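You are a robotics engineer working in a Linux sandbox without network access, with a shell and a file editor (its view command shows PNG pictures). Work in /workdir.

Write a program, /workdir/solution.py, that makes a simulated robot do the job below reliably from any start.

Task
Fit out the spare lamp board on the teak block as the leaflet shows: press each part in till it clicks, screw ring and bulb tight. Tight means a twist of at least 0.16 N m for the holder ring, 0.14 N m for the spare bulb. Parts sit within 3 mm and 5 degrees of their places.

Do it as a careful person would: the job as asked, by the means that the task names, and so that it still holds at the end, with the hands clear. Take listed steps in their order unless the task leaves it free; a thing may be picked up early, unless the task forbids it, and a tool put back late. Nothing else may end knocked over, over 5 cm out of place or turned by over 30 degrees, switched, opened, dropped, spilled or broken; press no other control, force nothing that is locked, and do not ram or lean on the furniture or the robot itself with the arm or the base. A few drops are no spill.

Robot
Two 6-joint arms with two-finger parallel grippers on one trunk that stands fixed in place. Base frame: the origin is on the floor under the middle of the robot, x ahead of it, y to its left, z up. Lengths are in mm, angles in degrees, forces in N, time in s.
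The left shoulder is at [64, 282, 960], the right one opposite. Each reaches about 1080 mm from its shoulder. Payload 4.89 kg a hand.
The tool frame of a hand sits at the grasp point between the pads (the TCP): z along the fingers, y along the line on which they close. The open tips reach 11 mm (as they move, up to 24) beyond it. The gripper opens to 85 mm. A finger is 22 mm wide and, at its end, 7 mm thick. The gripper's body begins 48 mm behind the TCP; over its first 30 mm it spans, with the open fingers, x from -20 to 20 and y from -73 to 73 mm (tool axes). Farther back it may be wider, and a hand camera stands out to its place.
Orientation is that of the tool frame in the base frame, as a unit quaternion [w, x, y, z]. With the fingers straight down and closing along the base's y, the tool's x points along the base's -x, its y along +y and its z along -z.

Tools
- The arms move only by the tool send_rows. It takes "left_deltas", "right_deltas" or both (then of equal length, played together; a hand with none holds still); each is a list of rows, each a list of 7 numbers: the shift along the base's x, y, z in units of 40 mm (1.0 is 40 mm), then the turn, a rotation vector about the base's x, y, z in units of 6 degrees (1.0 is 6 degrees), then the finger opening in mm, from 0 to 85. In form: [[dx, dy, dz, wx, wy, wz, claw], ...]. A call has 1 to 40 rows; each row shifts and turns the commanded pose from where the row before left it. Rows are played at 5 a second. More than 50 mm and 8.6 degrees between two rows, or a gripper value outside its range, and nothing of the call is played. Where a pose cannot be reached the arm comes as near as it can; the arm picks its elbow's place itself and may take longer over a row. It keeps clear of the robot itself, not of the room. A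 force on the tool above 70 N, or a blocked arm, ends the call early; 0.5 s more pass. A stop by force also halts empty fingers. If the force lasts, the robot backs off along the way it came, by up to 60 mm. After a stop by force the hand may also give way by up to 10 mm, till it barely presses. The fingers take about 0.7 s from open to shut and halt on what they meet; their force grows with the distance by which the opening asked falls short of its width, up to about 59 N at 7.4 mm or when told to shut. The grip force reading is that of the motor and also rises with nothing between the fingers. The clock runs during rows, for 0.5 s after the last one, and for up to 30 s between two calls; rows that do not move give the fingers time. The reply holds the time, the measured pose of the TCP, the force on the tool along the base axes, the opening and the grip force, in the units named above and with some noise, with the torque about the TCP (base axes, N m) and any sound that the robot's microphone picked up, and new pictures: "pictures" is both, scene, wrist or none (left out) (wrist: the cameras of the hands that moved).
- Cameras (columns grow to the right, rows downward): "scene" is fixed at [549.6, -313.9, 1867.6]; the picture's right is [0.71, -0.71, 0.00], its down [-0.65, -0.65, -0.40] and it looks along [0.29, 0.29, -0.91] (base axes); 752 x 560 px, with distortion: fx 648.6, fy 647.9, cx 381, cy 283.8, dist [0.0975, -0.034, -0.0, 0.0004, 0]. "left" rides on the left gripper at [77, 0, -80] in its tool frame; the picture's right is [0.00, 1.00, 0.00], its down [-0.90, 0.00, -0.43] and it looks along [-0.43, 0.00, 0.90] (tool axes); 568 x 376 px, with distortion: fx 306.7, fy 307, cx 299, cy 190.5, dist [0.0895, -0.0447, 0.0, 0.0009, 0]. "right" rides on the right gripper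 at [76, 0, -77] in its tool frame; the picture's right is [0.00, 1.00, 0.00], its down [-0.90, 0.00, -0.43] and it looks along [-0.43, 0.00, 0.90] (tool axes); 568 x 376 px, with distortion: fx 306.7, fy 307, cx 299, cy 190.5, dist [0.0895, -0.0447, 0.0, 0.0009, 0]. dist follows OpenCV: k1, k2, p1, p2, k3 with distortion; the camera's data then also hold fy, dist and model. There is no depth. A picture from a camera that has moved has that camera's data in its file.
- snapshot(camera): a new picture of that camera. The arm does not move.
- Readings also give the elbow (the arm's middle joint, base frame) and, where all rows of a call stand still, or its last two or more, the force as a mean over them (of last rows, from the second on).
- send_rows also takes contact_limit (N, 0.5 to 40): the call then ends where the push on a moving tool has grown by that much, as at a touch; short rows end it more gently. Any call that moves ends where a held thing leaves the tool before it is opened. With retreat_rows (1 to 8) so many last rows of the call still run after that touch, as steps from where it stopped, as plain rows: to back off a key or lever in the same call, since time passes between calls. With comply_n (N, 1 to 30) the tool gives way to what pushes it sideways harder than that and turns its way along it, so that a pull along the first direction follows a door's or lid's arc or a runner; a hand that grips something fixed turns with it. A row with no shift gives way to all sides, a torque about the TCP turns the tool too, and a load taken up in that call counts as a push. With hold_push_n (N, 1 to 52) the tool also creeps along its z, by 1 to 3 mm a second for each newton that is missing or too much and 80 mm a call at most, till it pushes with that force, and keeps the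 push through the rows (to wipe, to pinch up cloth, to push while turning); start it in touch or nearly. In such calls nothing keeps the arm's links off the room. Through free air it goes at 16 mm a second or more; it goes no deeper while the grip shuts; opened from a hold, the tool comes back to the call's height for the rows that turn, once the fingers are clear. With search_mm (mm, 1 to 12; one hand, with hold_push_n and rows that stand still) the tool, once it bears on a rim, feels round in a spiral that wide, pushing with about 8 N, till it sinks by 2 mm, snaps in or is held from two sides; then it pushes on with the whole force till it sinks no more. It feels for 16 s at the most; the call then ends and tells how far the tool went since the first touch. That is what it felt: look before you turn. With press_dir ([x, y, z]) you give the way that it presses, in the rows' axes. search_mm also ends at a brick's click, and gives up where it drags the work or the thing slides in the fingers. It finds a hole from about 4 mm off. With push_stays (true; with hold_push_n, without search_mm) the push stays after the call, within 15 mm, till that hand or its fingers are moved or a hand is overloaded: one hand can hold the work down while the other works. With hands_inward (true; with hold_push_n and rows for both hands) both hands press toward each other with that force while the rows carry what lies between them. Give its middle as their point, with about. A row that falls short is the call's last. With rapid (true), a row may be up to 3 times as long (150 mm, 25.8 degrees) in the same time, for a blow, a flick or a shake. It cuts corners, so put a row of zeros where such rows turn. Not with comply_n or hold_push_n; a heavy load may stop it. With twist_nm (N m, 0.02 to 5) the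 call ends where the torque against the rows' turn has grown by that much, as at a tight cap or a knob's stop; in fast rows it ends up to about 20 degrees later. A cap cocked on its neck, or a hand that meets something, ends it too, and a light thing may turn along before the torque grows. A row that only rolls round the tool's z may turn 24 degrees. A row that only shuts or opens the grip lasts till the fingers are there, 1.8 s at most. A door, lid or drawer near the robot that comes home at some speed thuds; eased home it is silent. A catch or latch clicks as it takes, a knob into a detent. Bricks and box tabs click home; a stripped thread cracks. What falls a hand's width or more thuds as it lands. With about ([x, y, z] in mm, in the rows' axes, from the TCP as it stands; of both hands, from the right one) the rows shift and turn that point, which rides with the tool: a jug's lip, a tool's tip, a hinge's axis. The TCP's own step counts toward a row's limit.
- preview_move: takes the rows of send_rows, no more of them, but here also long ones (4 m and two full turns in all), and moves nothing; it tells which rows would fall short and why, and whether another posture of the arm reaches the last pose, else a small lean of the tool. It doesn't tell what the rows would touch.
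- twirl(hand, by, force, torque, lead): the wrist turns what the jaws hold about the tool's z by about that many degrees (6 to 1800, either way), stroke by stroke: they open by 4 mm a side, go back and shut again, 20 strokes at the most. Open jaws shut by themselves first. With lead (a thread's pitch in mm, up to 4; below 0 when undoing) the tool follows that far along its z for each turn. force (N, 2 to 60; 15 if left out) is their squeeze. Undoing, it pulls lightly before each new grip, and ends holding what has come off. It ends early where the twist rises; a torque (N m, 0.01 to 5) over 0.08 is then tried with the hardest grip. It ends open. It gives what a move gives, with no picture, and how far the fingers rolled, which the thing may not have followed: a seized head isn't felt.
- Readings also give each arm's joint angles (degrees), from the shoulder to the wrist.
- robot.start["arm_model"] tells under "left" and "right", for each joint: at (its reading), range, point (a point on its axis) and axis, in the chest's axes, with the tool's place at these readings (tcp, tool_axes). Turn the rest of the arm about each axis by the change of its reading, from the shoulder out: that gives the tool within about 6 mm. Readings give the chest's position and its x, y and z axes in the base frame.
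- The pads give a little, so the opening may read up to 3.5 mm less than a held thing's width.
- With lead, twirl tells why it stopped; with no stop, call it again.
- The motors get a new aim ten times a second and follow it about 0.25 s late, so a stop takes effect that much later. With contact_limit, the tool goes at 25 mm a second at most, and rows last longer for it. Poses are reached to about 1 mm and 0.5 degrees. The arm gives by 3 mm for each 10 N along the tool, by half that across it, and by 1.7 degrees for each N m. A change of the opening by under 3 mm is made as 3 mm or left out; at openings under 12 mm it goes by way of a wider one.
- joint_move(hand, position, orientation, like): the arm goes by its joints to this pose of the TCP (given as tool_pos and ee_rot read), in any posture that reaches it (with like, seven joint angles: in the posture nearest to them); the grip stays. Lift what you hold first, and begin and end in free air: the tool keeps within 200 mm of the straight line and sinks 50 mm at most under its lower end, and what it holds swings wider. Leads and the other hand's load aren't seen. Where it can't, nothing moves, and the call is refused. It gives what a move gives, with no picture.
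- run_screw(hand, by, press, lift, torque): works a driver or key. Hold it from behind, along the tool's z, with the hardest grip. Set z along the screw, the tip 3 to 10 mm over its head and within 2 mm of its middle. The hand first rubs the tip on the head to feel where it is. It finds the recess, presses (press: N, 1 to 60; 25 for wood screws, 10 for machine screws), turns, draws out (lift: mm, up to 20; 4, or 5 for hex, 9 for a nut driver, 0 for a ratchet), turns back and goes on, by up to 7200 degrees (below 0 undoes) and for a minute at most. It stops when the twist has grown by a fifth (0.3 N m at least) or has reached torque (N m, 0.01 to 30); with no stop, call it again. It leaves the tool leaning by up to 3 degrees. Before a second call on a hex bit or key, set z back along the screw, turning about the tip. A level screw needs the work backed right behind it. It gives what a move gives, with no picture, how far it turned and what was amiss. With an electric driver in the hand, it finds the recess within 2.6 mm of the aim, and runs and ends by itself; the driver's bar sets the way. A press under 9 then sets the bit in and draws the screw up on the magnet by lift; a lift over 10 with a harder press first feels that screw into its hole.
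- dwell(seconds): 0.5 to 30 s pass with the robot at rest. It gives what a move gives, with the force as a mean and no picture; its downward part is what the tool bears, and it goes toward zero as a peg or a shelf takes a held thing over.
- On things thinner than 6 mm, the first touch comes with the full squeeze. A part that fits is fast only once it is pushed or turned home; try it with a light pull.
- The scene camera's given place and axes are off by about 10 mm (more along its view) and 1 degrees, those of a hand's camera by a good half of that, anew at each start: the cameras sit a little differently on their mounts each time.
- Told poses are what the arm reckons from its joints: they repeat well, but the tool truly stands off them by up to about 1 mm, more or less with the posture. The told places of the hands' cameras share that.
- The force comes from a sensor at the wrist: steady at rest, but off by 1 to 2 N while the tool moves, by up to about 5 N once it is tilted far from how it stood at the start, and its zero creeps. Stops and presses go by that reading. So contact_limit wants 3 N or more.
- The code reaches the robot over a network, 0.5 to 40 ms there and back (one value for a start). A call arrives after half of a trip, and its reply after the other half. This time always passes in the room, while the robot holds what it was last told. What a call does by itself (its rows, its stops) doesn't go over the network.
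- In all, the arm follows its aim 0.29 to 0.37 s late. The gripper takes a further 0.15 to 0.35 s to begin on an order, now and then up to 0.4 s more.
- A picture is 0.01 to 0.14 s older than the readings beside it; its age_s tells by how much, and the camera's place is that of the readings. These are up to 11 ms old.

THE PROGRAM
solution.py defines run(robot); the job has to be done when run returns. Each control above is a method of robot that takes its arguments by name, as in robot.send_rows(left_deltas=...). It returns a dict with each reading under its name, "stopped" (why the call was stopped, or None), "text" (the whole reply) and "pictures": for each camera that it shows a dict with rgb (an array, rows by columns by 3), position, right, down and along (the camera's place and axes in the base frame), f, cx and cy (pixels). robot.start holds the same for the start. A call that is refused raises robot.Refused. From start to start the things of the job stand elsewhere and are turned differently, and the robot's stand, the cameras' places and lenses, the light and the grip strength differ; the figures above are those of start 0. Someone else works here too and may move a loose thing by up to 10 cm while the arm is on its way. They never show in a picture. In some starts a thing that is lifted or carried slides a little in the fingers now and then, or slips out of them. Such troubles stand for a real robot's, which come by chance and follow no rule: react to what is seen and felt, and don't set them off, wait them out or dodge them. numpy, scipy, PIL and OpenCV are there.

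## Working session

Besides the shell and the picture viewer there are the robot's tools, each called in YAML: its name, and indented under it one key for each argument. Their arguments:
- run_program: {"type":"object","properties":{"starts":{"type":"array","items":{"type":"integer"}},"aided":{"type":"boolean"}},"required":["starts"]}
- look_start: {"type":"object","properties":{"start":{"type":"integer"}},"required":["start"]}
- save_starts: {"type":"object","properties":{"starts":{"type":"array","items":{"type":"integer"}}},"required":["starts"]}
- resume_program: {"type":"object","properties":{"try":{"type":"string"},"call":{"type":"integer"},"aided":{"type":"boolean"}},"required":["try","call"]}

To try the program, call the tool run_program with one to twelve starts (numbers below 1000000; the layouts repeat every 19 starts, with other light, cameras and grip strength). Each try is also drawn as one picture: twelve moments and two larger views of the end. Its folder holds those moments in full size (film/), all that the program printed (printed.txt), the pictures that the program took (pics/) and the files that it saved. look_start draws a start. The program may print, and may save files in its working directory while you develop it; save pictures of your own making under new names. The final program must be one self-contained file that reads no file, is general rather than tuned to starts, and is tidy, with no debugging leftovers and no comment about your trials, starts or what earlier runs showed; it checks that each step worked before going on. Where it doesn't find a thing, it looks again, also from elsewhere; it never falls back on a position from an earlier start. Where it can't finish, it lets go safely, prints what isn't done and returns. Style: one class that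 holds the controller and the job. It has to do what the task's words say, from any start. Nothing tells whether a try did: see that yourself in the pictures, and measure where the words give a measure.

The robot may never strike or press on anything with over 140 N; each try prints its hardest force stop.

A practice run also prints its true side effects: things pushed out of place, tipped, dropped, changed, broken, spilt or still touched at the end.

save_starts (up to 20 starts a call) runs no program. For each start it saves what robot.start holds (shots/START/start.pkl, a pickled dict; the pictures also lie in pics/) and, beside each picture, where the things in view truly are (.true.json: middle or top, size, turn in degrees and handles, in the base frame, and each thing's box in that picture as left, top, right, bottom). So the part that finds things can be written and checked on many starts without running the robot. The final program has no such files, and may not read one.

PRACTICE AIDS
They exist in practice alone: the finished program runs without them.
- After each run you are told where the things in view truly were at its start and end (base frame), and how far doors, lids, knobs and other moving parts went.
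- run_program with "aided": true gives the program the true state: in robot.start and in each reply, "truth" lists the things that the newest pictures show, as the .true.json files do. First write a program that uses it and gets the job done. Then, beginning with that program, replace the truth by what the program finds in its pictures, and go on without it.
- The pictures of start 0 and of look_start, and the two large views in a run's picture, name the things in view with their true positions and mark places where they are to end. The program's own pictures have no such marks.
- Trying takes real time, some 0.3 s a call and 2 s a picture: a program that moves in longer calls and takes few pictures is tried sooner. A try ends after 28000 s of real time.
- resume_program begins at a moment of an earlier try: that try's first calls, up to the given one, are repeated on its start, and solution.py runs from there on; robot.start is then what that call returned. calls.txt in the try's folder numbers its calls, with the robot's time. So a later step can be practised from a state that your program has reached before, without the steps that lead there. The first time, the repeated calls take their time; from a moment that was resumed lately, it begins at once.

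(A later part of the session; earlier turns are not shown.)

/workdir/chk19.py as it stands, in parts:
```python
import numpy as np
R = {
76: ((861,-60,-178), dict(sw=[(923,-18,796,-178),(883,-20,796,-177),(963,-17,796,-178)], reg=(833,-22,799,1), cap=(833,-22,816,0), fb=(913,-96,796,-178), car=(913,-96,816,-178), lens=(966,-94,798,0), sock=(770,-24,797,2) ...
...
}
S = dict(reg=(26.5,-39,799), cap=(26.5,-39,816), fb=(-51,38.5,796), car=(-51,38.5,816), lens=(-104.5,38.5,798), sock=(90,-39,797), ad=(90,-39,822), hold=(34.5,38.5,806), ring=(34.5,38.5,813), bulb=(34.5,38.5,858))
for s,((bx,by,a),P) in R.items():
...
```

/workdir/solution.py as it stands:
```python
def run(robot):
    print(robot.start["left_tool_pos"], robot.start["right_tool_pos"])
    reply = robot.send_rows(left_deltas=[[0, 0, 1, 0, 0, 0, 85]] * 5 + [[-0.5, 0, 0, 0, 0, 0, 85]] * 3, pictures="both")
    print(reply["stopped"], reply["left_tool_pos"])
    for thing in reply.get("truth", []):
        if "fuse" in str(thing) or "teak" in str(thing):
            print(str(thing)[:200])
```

resume_program:
  try: "019_start93"
  call: 575

```text
start 93: the program ran to its end; ended at 1268 s after 1 calls; force stops 0; side effects: none; picture: runs/020_start93/film.png
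truly, at the start (base frame, mm): teak switch block middle [702.0, -32.0, 778.0], turned 76.0 degrees; switch insert middle [616.0, 263.0, 780.0], turned -158.0 degrees; switch insert middle [590.0, 417.0, 780.0], turned -124.0 degrees; switch insert middle [696.0, 469.0, 772.0], turned -91.0 degrees; fan regulator middle [606.0, 168.0, 786.0], turned -15.0 degrees; regulator cap middle [664.0, 392.0, 777.0], turned -130.0 degrees; fuse base middle [715.0, 407.0, 783.0], turned -8.0 degrees; fuse carrier middle [690.0, 279.0, 780.0], turned 99.0 degrees; pilot lens middle [513.0, 232.0, 771.0], turned -123.0 degrees; socket insert middle [643.0, -237.0, 785.0], turned -122.0 degrees; two pin adaptor middle [615.0, -426.0, 782.0], turned 169.0 degrees; batten holder middle [738.0, -235.0, 790.0], turned -51.0 degrees; holder ring middle [667.0, -326.0, 777.0], turned -85.0 degrees; spare bulb middle [712.0, -439.0, 785.0], turned -21.0 degrees; lamp parts board middle [672.0, -326.0, 773.0], turned -85.0 degrees; switch parts board middle [655.0, 282.0, 770.0], turned -100.0 degrees
truly, at the end (base frame, mm): teak switch block middle [701.0, -32.0, 778.0], turned 76.0 degrees; switch insert middle [715.0, -142.0, 796.0], turned 76.0 degrees; switch insert middle [724.0, -103.0, 796.0], turned 76.0 degrees; switch insert middle [734.0, -64.0, 796.0], turned 76.0 degrees; fan regulator middle [746.0, -15.0, 799.0], turned 75.0 degrees; regulator cap middle [746.0, -15.0, 816.0], turned 68.0 degrees; fuse base middle [653.0, -72.0, 796.0], turned -104.0 degrees; fuse carrier middle [653.0, -72.0, 816.0], turned 76.0 degrees; pilot lens middle [640.0, -123.0, 798.0], turned 10.0 degrees; socket insert middle [761.0, 46.0, 797.0], turned -104.0 degrees; two pin adaptor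 middle [761.0, 46.0, 822.0], turned 76.0 degrees; batten holder middle [673.0, 11.0, 806.0], turned -2.0 degrees; holder ring middle [673.0, 11.0, 813.0], turned -27.0 degrees; spare bulb middle [673.0, 11.0, 858.0], turned 93.0 degrees; charging plug middle [708.0, -487.0, 763.0], turned -154.0 degrees; lamp parts board middle [672.0, -326.0, 773.0], turned -85.0 degrees
truly, parts that move: far lid corner tab turns from 90 (shut) to 0 (open) degrees: -0 at the start, -0 to -0 on the way, -0 at the end; near front hook tab turns from 90 (shut) to 0 (open) degrees: -0 at the start, -0 to 36 on the way, 36 at the end; near front hook tab turns from 90 (shut) to 0 (open) degrees: 18 at the start, 18 to 18 on the way, 18 at the end; near front hook tab turns from 90 (shut) to 0 (open) degrees: 36 at the start, 36 to 36 on the way, 36 at the end; tuck flap turns from 90 (shut) to 0 (open) degrees: 0 at the start, 0 to 0 on the way, 0 at the end; near lid corner tab turns from 90 (shut) to 0 (open) degrees: 0 at the start, 0 to 0 on the way, 0 at the end; far lid corner tab turns from 90 (shut) to 0 (open) degrees: 0 at the start, 0 to 0 on the way, 0 at the end; far lid corner tab turns from 90 (shut) to 0 (open) degrees: -0 at the start, -0 to -0 on the way, -0 at the end
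[398.1, 519.7, 1049.2] [400.8, -521.2, 1049.0]
None [337.8, 519.3, 1248.8]
```

```bash
cd /workdir && cp final_candidate.py solution.py && cmp solution.py runs/019_start93/solution.py && echo "restored, same as run 019"
```

```text
restored, same as run 019
```

run_program:
  starts: [85,90,91,92,94]

```text
start 85: the program ran to its end; ended at 1241 s after 568 calls; force stops 0; side effects: none; picture: runs/021_start85/film.png
truly, at the start (base frame, mm): teak switch block middle [694.0, -19.0, 778.0], turned -160.0 degrees; switch insert middle [647.0, 241.0, 780.0], turned 82.0 degrees; switch insert middle [592.0, 413.0, 780.0], turned -31.0 degrees; switch insert middle [701.0, 470.0, 772.0], turned -88.0 degrees; fan regulator middle [755.0, 141.0, 786.0], turned -128.0 degrees; regulator cap middle [708.0, 408.0, 777.0], turned 11.0 degrees; fuse base middle [659.0, 322.0, 783.0], turned -5.0 degrees; fuse carrier middle [596.0, 351.0, 779.0], turned 174.0 degrees; pilot lens middle [678.0, 141.0, 779.0], turned 139.0 degrees; socket insert middle [617.0, -321.0, 785.0], turned 64.0 degrees; two pin adaptor middle [582.0, -403.0, 780.0], turned -114.0 degrees; batten holder middle [795.0, -244.0, 790.0], turned -2.0 degrees; holder ring middle [592.0, -233.0, 775.0], turned 82.0 degrees; spare bulb middle [655.0, -406.0, 791.0], turned 116.0 degrees; switch parts board middle [670.0, 275.0, 770.0], turned -90.0 degrees; lamp parts board middle [700.0, -320.0, 773.0], turned -90.0 degrees
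truly, at the end (base frame, mm): teak switch block middle [692.0, -19.0, 778.0], turned -161.0 degrees; switch insert middle [739.0, 38.0, 796.0], turned -160.0 degrees; switch insert middle [777.0, 51.0, 796.0], turned -161.0 degrees; switch insert middle [701.0, 25.0, 796.0], turned -161.0 degrees; fan regulator middle [654.0, 8.0, 799.0], turned -160.0 degrees; regulator cap middle [654.0, 8.0, 816.0], turned -89.0 degrees; fuse base middle [752.0, -39.0, 795.0], turned -161.0 degrees; fuse carrier middle [752.0, -39.0, 815.0], turned -161.0 degrees; pilot lens middle [802.0, -21.0, 798.0], turned 80.0 degrees; socket insert middle [594.0, -12.0, 797.0], turned 19.0 degrees; two pin adaptor middle [595.0, -12.0, 822.0], turned 19.0 degrees; batten holder middle [672.0, -67.0, 806.0], turned -123.0 degrees; holder ring middle [672.0, -67.0, 813.0], turned -58.0 degrees; spare bulb middle [672.0, -67.0, 858.0], turned -87.0 degrees; yellow t-shirt middle [678.0, 644.0, 792.0], its own corners (two of the hem, then the upper outer ends) [[599.0, 639.0, 761.0], [671.0, 649.0, 761.0], [728.0, 546.0, 761.0], [623.0, 721.0, 761.0]], the middle of its top edge [761.0, 622.0, 765.0], 20% lying open
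truly, parts that move: near front hook tab turns from 90 (shut) to 0 (open) degrees: 36 at the start, -0 to 36 on the way, -0 at the end; far lid corner tab turns from 90 (shut) to 0 (open) degrees: 0 at the start, 0 to 0 on the way, -0 at the end; near front hook tab turns from 90 (shut) to 0 (open) degrees: -0 at the start, -0 to -0 on the way, -0 at the end; near front hook tab turns from 90 (shut) to 0 (open) degrees: 18 at the start, 18 to 18 on the way, 18 at the end; near lid corner tab turns from 90 (shut) to 0 (open) degrees: 0 at the start, 0 to 0 on the way, 0 at the end; tuck flap turns from 90 (shut) to 0 (open) degrees: 0 at the start, 0 to 0 on the way, 0 at the end; far lid corner tab turns from 90 (shut) to 0 (open) degrees: 0 at the start, 0 to 0 on the way, 0 at the end; far lid corner tab turns from 90 (shut) to 0 (open) degrees: -0 at the start, -0 to -0 on the way, -0 at the end
The lamp board is fitted out.

start 90: the program ran to its end; ended at 1283 s after 622 calls; force stops 0; side effects: none; picture: runs/021_start90/film.png
truly, at the start (base frame, mm): teak switch block middle [753.0, -126.0, 778.0], turned 0.0 degrees; switch insert middle [634.0, 309.0, 780.0], turned 101.0 degrees; switch insert middle [823.0, 421.0, 772.0], turned -33.0 degrees; switch insert middle [676.0, 195.0, 784.0], turned -90.0 degrees; fan regulator middle [648.0, 138.0, 786.0], turned -146.0 degrees; regulator cap middle [632.0, 396.0, 769.0], turned -10.0 degrees; fuse base middle [712.0, 406.0, 775.0], turned -156.0 degrees; fuse carrier middle [767.0, 275.0, 779.0], turned -101.0 degrees; pilot lens middle [770.0, 153.0, 779.0], turned 65.0 degrees; socket insert middle [630.0, -263.0, 782.0], turned 72.0 degrees; two pin adaptor middle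 [639.0, -403.0, 782.0], turned 77.0 degrees; batten holder middle [785.0, -278.0, 790.0], turned -118.0 degrees; holder ring middle [746.0, -435.0, 777.0], turned 123.0 degrees; spare bulb middle [834.0, -326.0, 791.0], turned 86.0 degrees; switch parts board middle [721.0, 210.0, 770.0], turned -90.0 degrees; lamp parts board middle [750.0, -362.0, 773.0], turned -90.0 degrees
truly, at the end (base frame, mm): teak switch block middle [755.0, -127.0, 778.0], turned 0.0 degrees; switch insert middle [692.0, -165.0, 796.0], turned -1.0 degrees; switch insert middle [732.0, -165.0, 796.0], turned 0.0 degrees; switch insert middle [652.0, -165.0, 796.0], turned 0.0 degrees; fan regulator middle [782.0, -166.0, 799.0], turned -180.0 degrees; regulator cap middle [782.0, -166.0, 816.0], turned -128.0 degrees; fuse base middle [706.0, -88.0, 795.0], turned 180.0 degrees; fuse carrier middle [706.0, -88.0, 816.0], turned 180.0 degrees; pilot lens middle [652.0, -88.0, 798.0], turned 113.0 degrees; socket insert middle [845.0, -166.0, 797.0], turned 180.0 degrees; two pin adaptor middle [846.0, -166.0, 822.0], turned 180.0 degrees; batten holder middle [790.0, -89.0, 806.0], turned 16.0 degrees; holder ring middle [790.0, -89.0, 813.0], turned 102.0 degrees; spare bulb middle [790.0, -89.0, 858.0], turned 137.0 degrees; yellow t-shirt middle [728.0, 594.0, 792.0], its own corners (two of the hem, then the upper outer ends) [[649.0, 589.0, 761.0], [721.0, 599.0, 761.0], [778.0, 496.0, 761.0], [673.0, 671.0, 761.0]], the middle of its top edge [811.0, 572.0, 765.0], 20% lying open
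truly, parts that move: far lid corner tab turns from 90 (shut) to 0 (open) degrees: -0 at the start, -0 to -0 on the way, 0 at the end; near front hook tab turns from 90 (shut) to 0 (open) degrees: -0 at the start, -0 to 36 on the way, 36 at the end; near lid corner tab turns from 90 (shut) to 0 (open) degrees: 0 at the start, 0 to 0 on the way, 0 at the end; tuck flap turns from 90 (shut) to 0 (open) degrees: 0 at the start, 0 to 0 on the way, 0 at the end; far lid corner tab turns from 90 (shut) to 0 (open) degrees: -0 at the start, -0 to -0 on the way, -0 at the end; far lid corner tab turns from 90 (shut) to 0 (open) degrees: 0 at the start, 0 to 0 on the way, 0 at the end
The lamp board is fitted out.

start 91: the program ran to its end; ended at 1422 s after 654 calls; force stops 0; side effects: none; picture: runs/021_start91/film.png
truly, at the start (base frame, mm): teak switch block middle [828.0, 63.0, 778.0], turned 98.0 degrees; switch insert middle [676.0, 511.0, 779.0], turned 178.0 degrees; switch insert middle [823.0, 553.0, 772.0], turned 92.0 degrees; switch insert middle [774.0, 344.0, 780.0], turned -174.0 degrees; fan regulator middle [668.0, 222.0, 783.0], turned -28.0 degrees; regulator cap middle [773.0, 484.0, 777.0], turned -86.0 degrees; fuse base middle [880.0, 355.0, 774.0], turned -165.0 degrees; fuse carrier middle [731.0, 419.0, 779.0], turned -173.0 degrees; pilot lens middle [715.0, 305.0, 779.0], turned 16.0 degrees; socket insert middle [706.0, -215.0, 785.0], turned -10.0 degrees; two pin adaptor middle [720.0, -324.0, 781.0], turned -75.0 degrees; batten holder middle [887.0, -184.0, 790.0], turned -124.0 degrees; holder ring middle [799.0, -186.0, 777.0], turned -94.0 degrees; spare bulb middle [805.0, -329.0, 788.0], turned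 -132.0 degrees; switch parts board middle [766.0, 374.0, 770.0], turned -92.0 degrees; lamp parts board middle [800.0, -220.0, 773.0], turned -90.0 degrees
truly, at the end (base frame, mm): teak switch block middle [829.0, 64.0, 778.0], turned 97.0 degrees; switch insert middle [870.0, 46.0, 796.0], turned 97.0 degrees; switch insert middle [875.0, 6.0, 796.0], turned 97.0 degrees; switch insert middle [880.0, -33.0, 796.0], turned 99.0 degrees; fan regulator middle [864.0, 96.0, 799.0], turned -84.0 degrees; regulator cap middle [864.0, 96.0, 816.0], turned -141.0 degrees; fuse base middle [797.0, 10.0, 796.0], turned -83.0 degrees; fuse carrier middle [797.0, 10.0, 816.0], turned 97.0 degrees; pilot lens middle [803.0, -43.0, 798.0], turned 108.0 degrees; socket insert middle [856.0, 158.0, 797.0], turned -83.0 degrees; two pin adaptor middle [856.0, 158.0, 822.0], turned 97.0 degrees; batten holder middle [787.0, 94.0, 806.0], turned -168.0 degrees; holder ring middle [787.0, 94.0, 813.0], turned -150.0 degrees; spare bulb middle [787.0, 94.0, 858.0], turned -59.0 degrees
truly, parts that move: near front hook tab turns from 90 (shut) to 0 (open) degrees: 36 at the start, -0 to 36 on the way, 36 at the end; far lid corner tab turns from 90 (shut) to 0 (open) degrees: -0 at the start, -0 to -0 on the way, -0 at the end; near lid corner tab turns from 90 (shut) to 0 (open) degrees: 0 at the start, 0 to 0 on the way, 0 at the end; tuck flap turns from 90 (shut) to 0 (open) degrees: 0 at the start, 0 to 0 on the way, 0 at the end; far lid corner tab turns from 90 (shut) to 0 (open) degrees: -0 at the start, -0 to -0 on the way, -0 at the end; far lid corner tab turns from 90 (shut) to 0 (open) degrees: 0 at the start, 0 to 0 on the way, 0 at the end
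switch: the switch is no longer where it was
The lamp board is fitted out.

start 92: the program ran to its end; ended at 1485 s after 712 calls; force stops 0; side effects: none; picture: runs/021_start92/film.png
truly, at the start (base frame, mm): teak switch block middle [787.0, -83.0, 778.0], turned -90.0 degrees; switch insert middle [612.0, 279.0, 780.0], turned 96.0 degrees; switch insert middle [604.0, 417.0, 772.0], turned 28.0 degrees; switch insert middle [686.0, 399.0, 772.0], turned -113.0 degrees; fan regulator middle [600.0, 137.0, 786.0], turned 22.0 degrees; regulator cap middle [773.0, 419.0, 769.0], turned -25.0 degrees; fuse base middle [750.0, 262.0, 783.0], turned -117.0 degrees; fuse carrier middle [723.0, 196.0, 784.0], turned -87.0 degrees; pilot lens middle [754.0, 105.0, 779.0], turned -77.0 degrees; socket insert middle [602.0, -339.0, 785.0], turned -163.0 degrees; two pin adaptor middle [658.0, -266.0, 781.0], turned 143.0 degrees; batten holder middle [772.0, -337.0, 790.0], turned 48.0 degrees; holder ring middle [685.0, -430.0, 777.0], turned 77.0 degrees; spare bulb middle [793.0, -465.0, 789.0], turned -1.0 degrees; switch parts board middle [677.0, 214.0, 770.0], turned -87.0 degrees; lamp parts board middle [700.0, -370.0, 773.0], turned -90.0 degrees
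truly, at the end (base frame, mm): teak switch block middle [789.0, -82.0, 778.0], turned -89.0 degrees; switch insert middle [749.0, 20.0, 796.0], turned -90.0 degrees; switch insert middle [750.0, -60.0, 796.0], turned -89.0 degrees; switch insert middle [749.0, -20.0, 796.0], turned -89.0 degrees; fan regulator middle [750.0, -110.0, 799.0], turned 91.0 degrees; regulator cap middle [750.0, -110.0, 816.0], turned -173.0 degrees; fuse base middle [826.0, -32.0, 796.0], turned -89.0 degrees; fuse carrier middle [827.0, -32.0, 816.0], turned -89.0 degrees; pilot lens middle [826.0, 21.0, 798.0], turned 146.0 degrees; socket insert middle [751.0, -173.0, 797.0], turned -90.0 degrees; two pin adaptor middle [751.0, -173.0, 822.0], turned 90.0 degrees; batten holder middle [827.0, -117.0, 806.0], turned -69.0 degrees; holder ring middle [827.0, -117.0, 813.0], turned 14.0 degrees; spare bulb middle [827.0, -117.0, 858.0], turned 178.0 degrees; yellow t-shirt middle [678.0, 594.0, 792.0], its own corners (two of the hem, then the upper outer ends) [[599.0, 589.0, 761.0], [671.0, 599.0, 761.0], [728.0, 496.0, 761.0], [623.0, 671.0, 761.0]], the middle of its top edge [761.0, 572.0, 765.0], 20% lying open; lamp parts board middle [700.0, -370.0, 773.0], turned -90.0 degrees
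truly, parts that move: far lid corner tab turns from 90 (shut) to 0 (open) degrees: 0 at the start, 0 to 0 on the way, 0 at the end; near front hook tab turns from 90 (shut) to 0 (open) degrees: -0 at the start, -0 to 36 on the way, 36 at the end; far lid corner tab turns from 90 (shut) to 0 (open) degrees: 0 at the start, 0 to 0 on the way, 0 at the end; far lid corner tab turns from 90 (shut) to 0 (open) degrees: -0 at the start, -0 to -0 on the way, -0 at the end; near front hook tab turns from 90 (shut) to 0 (open) degrees: 36 at the start, 36 to 36 on the way, 36 at the end; near front hook tab turns from 90 (shut) to 0 (open) degrees: 18 at the start, 18 to 18 on the way, 18 at the end; near front hook tab turns from 90 (shut) to 0 (open) degrees: -0 at the start, -0 to -0 on the way, -0 at the end; near lid corner tab turns from 90 (shut) to 0 (open) degrees: 0 at the start, 0 to 0 on the way, 0 at the end
fuse base: the fuse base slipped out of the fingers
The lamp board is fitted out.

start 94: the program ran to its end; ended at 1396 s after 648 calls; force stops 0; side effects: none; picture: runs/021_start94/film.png
truly, at the start (base frame, mm): teak switch block middle [858.0, -34.0, 778.0], turned -97.0 degrees; switch insert middle [809.0, 459.0, 772.0], turned -11.0 degrees; switch insert middle [755.0, 460.0, 772.0], turned -1.0 degrees; switch insert middle [918.0, 473.0, 772.0], turned 144.0 degrees; fan regulator middle [776.0, 198.0, 786.0], turned -116.0 degrees; regulator cap middle [773.0, 340.0, 777.0], turned -77.0 degrees; fuse base middle [836.0, 315.0, 783.0], turned 83.0 degrees; fuse carrier middle [924.0, 291.0, 776.0], turned 0.0 degrees; pilot lens middle [784.0, 136.0, 779.0], turned 23.0 degrees; socket insert middle [757.0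, -326.0, 785.0], turned 77.0 degrees; two pin adaptor middle [761.0, -433.0, 782.0], turned 179.0 degrees; batten holder middle [899.0, -244.0, 790.0], turned -90.0 degrees; holder ring middle [829.0, -415.0, 777.0], turned -83.0 degrees; spare bulb middle [912.0, -376.0, 818.0], turned -83.0 degrees; lamp parts board middle [836.0, -337.0, 773.0], turned -83.0 degrees
truly, at the end (base frame, mm): teak switch block middle [859.0, -34.0, 778.0], turned -97.0 degrees; switch insert middle [827.0, 33.0, 796.0], turned -96.0 degrees; switch insert middle [832.0, 73.0, 796.0], turned -97.0 degrees; switch insert middle [823.0, -6.0, 796.0], turned -96.0 degrees; fan regulator middle [817.0, -56.0, 799.0], turned 84.0 degrees; regulator cap middle [817.0, -56.0, 816.0], turned 51.0 degrees; fuse base middle [902.0, 11.0, 796.0], turned 84.0 degrees; fuse carrier middle [903.0, 11.0, 816.0], turned 84.0 degrees; pilot lens middle [909.0, 64.0, 798.0], turned -125.0 degrees; socket insert middle [810.0, -119.0, 797.0], turned 83.0 degrees; two pin adaptor middle [810.0, -118.0, 822.0], turned -97.0 degrees; batten holder middle [892.0, -73.0, 806.0], turned 73.0 degrees; holder ring middle [892.0, -73.0, 813.0], turned -106.0 degrees; spare bulb middle [892.0, -73.0, 858.0], turned -94.0 degrees
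truly, parts that move: far lid corner tab turns from 90 (shut) to 0 (open) degrees: -0 at the start, -0 to -0 on the way, -0 at the end; near lid corner tab turns from 90 (shut) to 0 (open) degrees: 0 at the start, 0 to 0 on the way, 0 at the end; near front hook tab turns from 90 (shut) to 0 (open) degrees: 36 at the start, 36 to 36 on the way, 36 at the end; far lid corner tab turns from 90 (shut) to 0 (open) degrees: 0 at the start, 0 to 0 on the way, 0 at the end; far lid corner tab turns from 90 (shut) to 0 (open) degrees: -0 at the start, -0 to -0 on the way, -0 at the end; tuck flap turns from 90 (shut) to 0 (open) degrees: 0 at the start, 0 to 0 on the way, 0 at the end
The lamp board is fitted out.
```

```bash
cd /workdir
cmp solution.py runs/021_start94/solution.py && cmp solution.py runs/018_start60/solution.py && echo "final file = tested file"
python - <<'EOF'
import re
src=open('chk19.py').read()
new='''R = {
85: ((692,-19,-161), dict(sw=[(739,38,796,-160),(777,51,796,-161),(701,25,796,-161)], reg=(654,8,799,-160), cap=(654,8,816,0), fb=(752,-39,795,-161), car=(752,-39,815,-161), lens=(802,-21,798,0), sock=(594,-12,797,19), ad=(595,-12,822,19), hold=(672,-67,806,0), ring=(672,-67,813,0), bulb=(672,-67,858,0))),
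90: ((755,-127,0), dict(sw=[(692,-165,796,-1),(732,-165,796,0),(652,-165,796,0)], reg=(782,-166,799,-180), cap=(782,-166,816,0), fb=(706,-88,795,180), car=(706,-88,816,180), lens=(652,-88,798,0), sock=(845,-166,797,180), ad=(846,-166,822,180), hold=(790,-89,806,0), ring=(790,-89,813,0), bulb=(790,-89,858,0))),
91: ((829,64,97), dict(sw=[(870,46,796,97),(875,6,796,97),(880,-33,796,99)], reg=(864,96,799,-84), cap=(864,96,816,0), fb=(797,10,796,-83), car=(797,10,816,97), lens=(803,-43,798,0), sock=(856,158,797,-83), ad=(856,158,822,97), hold=(787,94,806,0), ring=(787,94,813,0), bulb=(787,94,858,0))),
92: ((789,-82,-89), dict(sw=[(749,20,796,-90),(750,-60,796,-89),(749,-20,796,-89)], reg=(750,-110,799,91), cap=(750,-110,816,0), fb=(826,-32,796,-89), car=(827,-32,816,-89), lens=(826,21,798,0), sock=(751,-173,797,-90), ad=(751,-173,822,90), hold=(827,-117,806,0), ring=(827,-117,813,0), bulb=(827,-117,858,0))),
94: ((859,-34,-97), dict(sw=[(827,33,796,-96),(832,73,796,-97),(823,-6,796,-96)], reg=(817,-56,799,84), cap=(817,-56,816,0), fb=(902,11,796,84), car=(903,11,816,84), lens=(909,64,798,0), sock=(810,-119,797,83), ad=(810,-118,822,-97), hold=(892,-73,806,0), ring=(892,-73,813,0), bulb=(892,-73,858,0))),
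}
'''
exec('import numpy as np\n'+new+src[src.index('S = dict'):])
EOF
echo; grep -nE "open\(|truth|pickle|import |^class |^def run|sleep|#" solution.py | head -30
echo; grep -n "slipped out" -B6 -A3 solution.py | head -60; echo; grep -n "def screw" -A48 solution.py | head -90
for r in runs/018_start* runs/019_start* runs/021_start*; do echo "$r: $(tr '\n' '|' < $r/printed.txt)"; done
```

```text
final file = tested file
85 13 parts, worst 1.4 mm, 1 deg
90 13 parts, worst 2.3 mm, 1 deg
91 13 parts, worst 1.5 mm, 2 deg
92 13 parts, worst 2.2 mm, 1 deg
94 13 parts, worst 1.7 mm, 1 deg

5:from functools import lru_cache
6:from itertools import combinations, product
7:from types import SimpleNamespace as Record
9:import cv2
10:import numpy as np
11:from scipy import ndimage
12:from scipy.optimize import least_squares
13:from scipy.spatial.transform import Rotation
21:# ---------------------------------------------------------------- geometry
106:# ---------------------------------------------------------------- pictures
258:# ---------------------------------------------------------------- shapes
440:# ---------------------------------------------------------------- the things of the job
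486:# ---------------------------------------------------------------- fitting shapes to pictures
591:# ---------------------------------------------------------------- finding things
593:TINTS = {  # warmth, greenness and brightness of each paint, and their scatter
915:# ---------------------------------------------------------------- the height of everything on the table
994:# ---------------------------------------------------------------- the arms and the room they have
1149:# ---------------------------------------------------------------- holding the parts
1151:FACES = {  # the boxes by whose faces a part can be held: closing axes, width, length, bottom, top, cost
1163:RESTS = {  # which way of a part may point up when it is set down between two holds, and the cost
1169:PRESSES = {  # how the fingertips press a part: closing axis (None: any), opening, height, cost
1174:TWISTS = {"ring": (46.2, (7,)), "bulb": (54.4, (60, 52))}  # the width, and heights at which the fingertips may end
1337:# ---------------------------------------------------------------- the job
1348:SEATS = (  # in the leaflet's order
1360:BULB_IN_CUP = (49, 70, 47)  # in the lamp parts board's axes
1361:HARDEST_PUSH, SCREW_PUSH = 53, 12  # N
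1362:TIGHT = 0.26  # N m, with a margin over what the job asks
1363:THREAD = 1080  # degrees from loose to tight
1374:TABLE_GUESS = 760  # only the starting value for measuring the table's height
1375:SURVEY = (  # where the left camera looks (x, y), from how far, with which heading and pitch; the right mirrors it

1435-        stopped = self.reply["stopped"] or ""
1436-        if self.load and "left the tool" in stopped:
1437-            self.note(self.robot.dwell(seconds=1))
1438-        if self.load and self.gap < self.load.width - 6:
1439-            part, place = self.load.part, self.tool @ self.load.grip
1440-            part.place, part.lead, self.load = shifted(place, (self.table + 20 - place[2, 3]) * Z), 0, None
1441:            raise RuntimeError(f"the {part.kind} slipped out of the fingers")
1442-        return stopped
1443-
1444-    def rows_to(self, goals, step):

1925:    def screw(self, part, seat):
1926-        """Screws a part down; tells whether the twist rose to tight at the end of its thread."""
1927-        place = self.seat_place(seat)
1928-        height = np.clip((part.place - place)[2, 3], 0, seat.slack + 3)
1929-        tool, width = self.best_hold(part, twists(part.kind), shifted(place, height * Z), 10)
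1930-        first, last = self.free_rolls(part, shifted(tool, -height * Z), width)
1931-        tool = tool_at(self.hand, tool[:3, 3], tool[:3, 2], first)
1932-        self.travel(moved(self.hand, tool, 25 * Z), width + 12)
1933-        if self.feel(tool, 6) > 3:
1934-            raise RuntimeError(f"the fingers met something on their way to the {part.kind}")
1935-        tight, turned = False, 0
1936-        while not tight and turned < 2 * THREAD:
1937-            self.roll(first - roll_of(self.hand, self.tool), 20)
1938-            self.move(shifted(tool, -min(turned / 360 * seat.pitch, height) * Z), rest=0)
1939-            tight = self.stroke(width, last - first, 7.1 if turned < 1.3 * THREAD else 16)
1940-            turned += wrap(roll_of(self.hand, self.tool) - first - 160) + 160
1941-        self.rise(40)
1942-        down = self.locate(part, self.hand) and (part.place - self.seat_place(seat))[2, 3] < 2.5
1943-        return tight and (down or turned > 0.9 * THREAD)
1944-
1945-    def recover(self):
1946-        """Puts back whatever the hand holds, or failing that lowers it till it bears; then draws back."""
1947-        for way_back in (True, False):
1948-            try:
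1949-                if self.load and way_back:
1950-                    self.rise(20)
1951-                    self.travel(moved(self.hand, self.load.source, 25 * Z))
1952-                    self.feel(shifted(self.load.source, -Z), 4)
1953-                elif self.load:
1954-                    self.feel(shifted(self.tool, -170 * Z), 4)
1955-                return self.let_go() if self.load else self.rise(40)
1956-            except self.troubles as trouble:
1957-                print(f"while drawing back: {trouble}")
1958-
1959-    # ------------------------------------------------------------ the steps
1960-
1961-    def choose(self, seat):
1962-        """The loose part for a seat: of several alike, the one in work or else the one that is easiest to take."""
1963-        def trouble(part):
1964-            if part.seated or self.sits_in(part, seat):
1965-                return -np.inf
1966-            costs = hold_costs(grips(part.kind), alike(part.kind, part.place), self.ground(part), 14)
1967-            return min(costs.min(), 8) + 3 * part.tries - 5 * (part is self.last)
1968-
1969-        parts = [part for part in self.loose if part.kind == seat.kind]
1970-        self.last = min(parts, key=trouble) if len(parts) > 1 else next(iter(parts), None)
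1971-        return self.last
1972-
1973-    def fasten(self, part, seat):
runs/018_start60: The lamp board is fitted out.|
runs/018_start62: The lamp board is fitted out.|
runs/018_start63: The lamp board is fitted out.|
runs/018_start65: The lamp board is fitted out.|
runs/018_start67: The lamp board is fitted out.|
runs/018_start68: The lamp board is fitted out.|
runs/018_start69: The lamp board is fitted out.|
runs/019_start76: switch: the switch is no longer where it was|The lamp board is fitted out.|
runs/019_start77: fuse base: the fuse base slipped out of the fingers|The lamp board is fitted out.|
runs/019_start78: switch: the switch is no longer where it was|switch: the fingers met something on their way to the switch|switch: the fingers met something on their way to the switch|switch: the fingers met something on their way to the switch|switch: the fingers met something on their way to the switch|cap: the cap is not fast yet|The lamp board is fitted out.|
runs/019_start80: switch: the switch is no longer where it was|The lamp board is fitted out.|
runs/019_start83: The lamp board is fitted out.|
runs/019_start89: The lamp board is fitted out.|
runs/019_start93: The lamp board is fitted out.|
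runs/021_start85: The lamp board is fitted out.|
runs/021_start90: The lamp board is fitted out.|
runs/021_start91: switch: the switch is no longer where it was|The lamp board is fitted out.|
runs/021_start92: fuse base: the fuse base slipped out of the fingers|The lamp board is fitted out.|
runs/021_start94: The lamp board is fitted out.|
```

View /workdir/runs/021_start92/film.png

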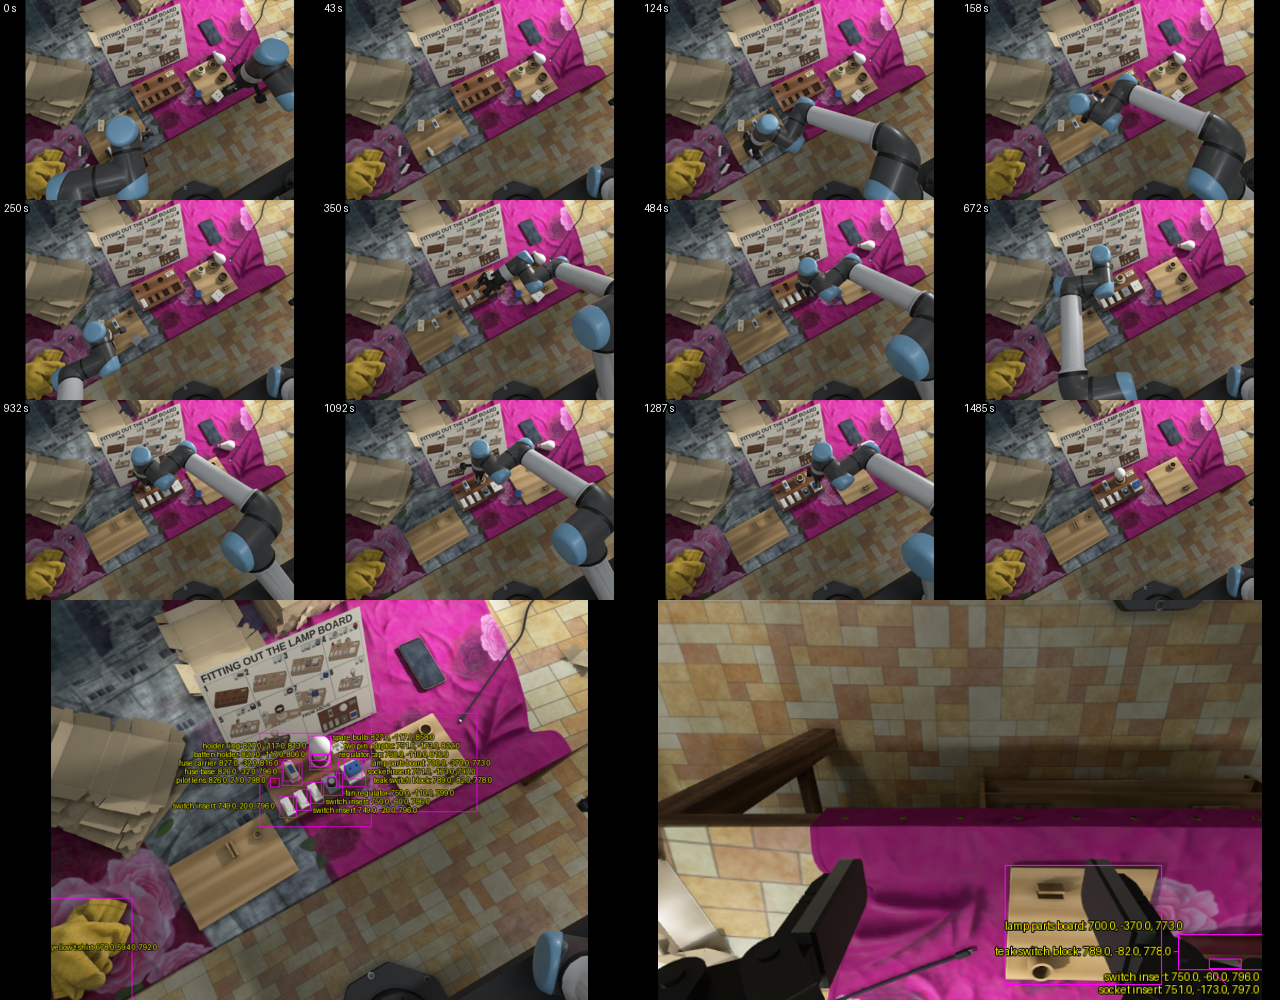

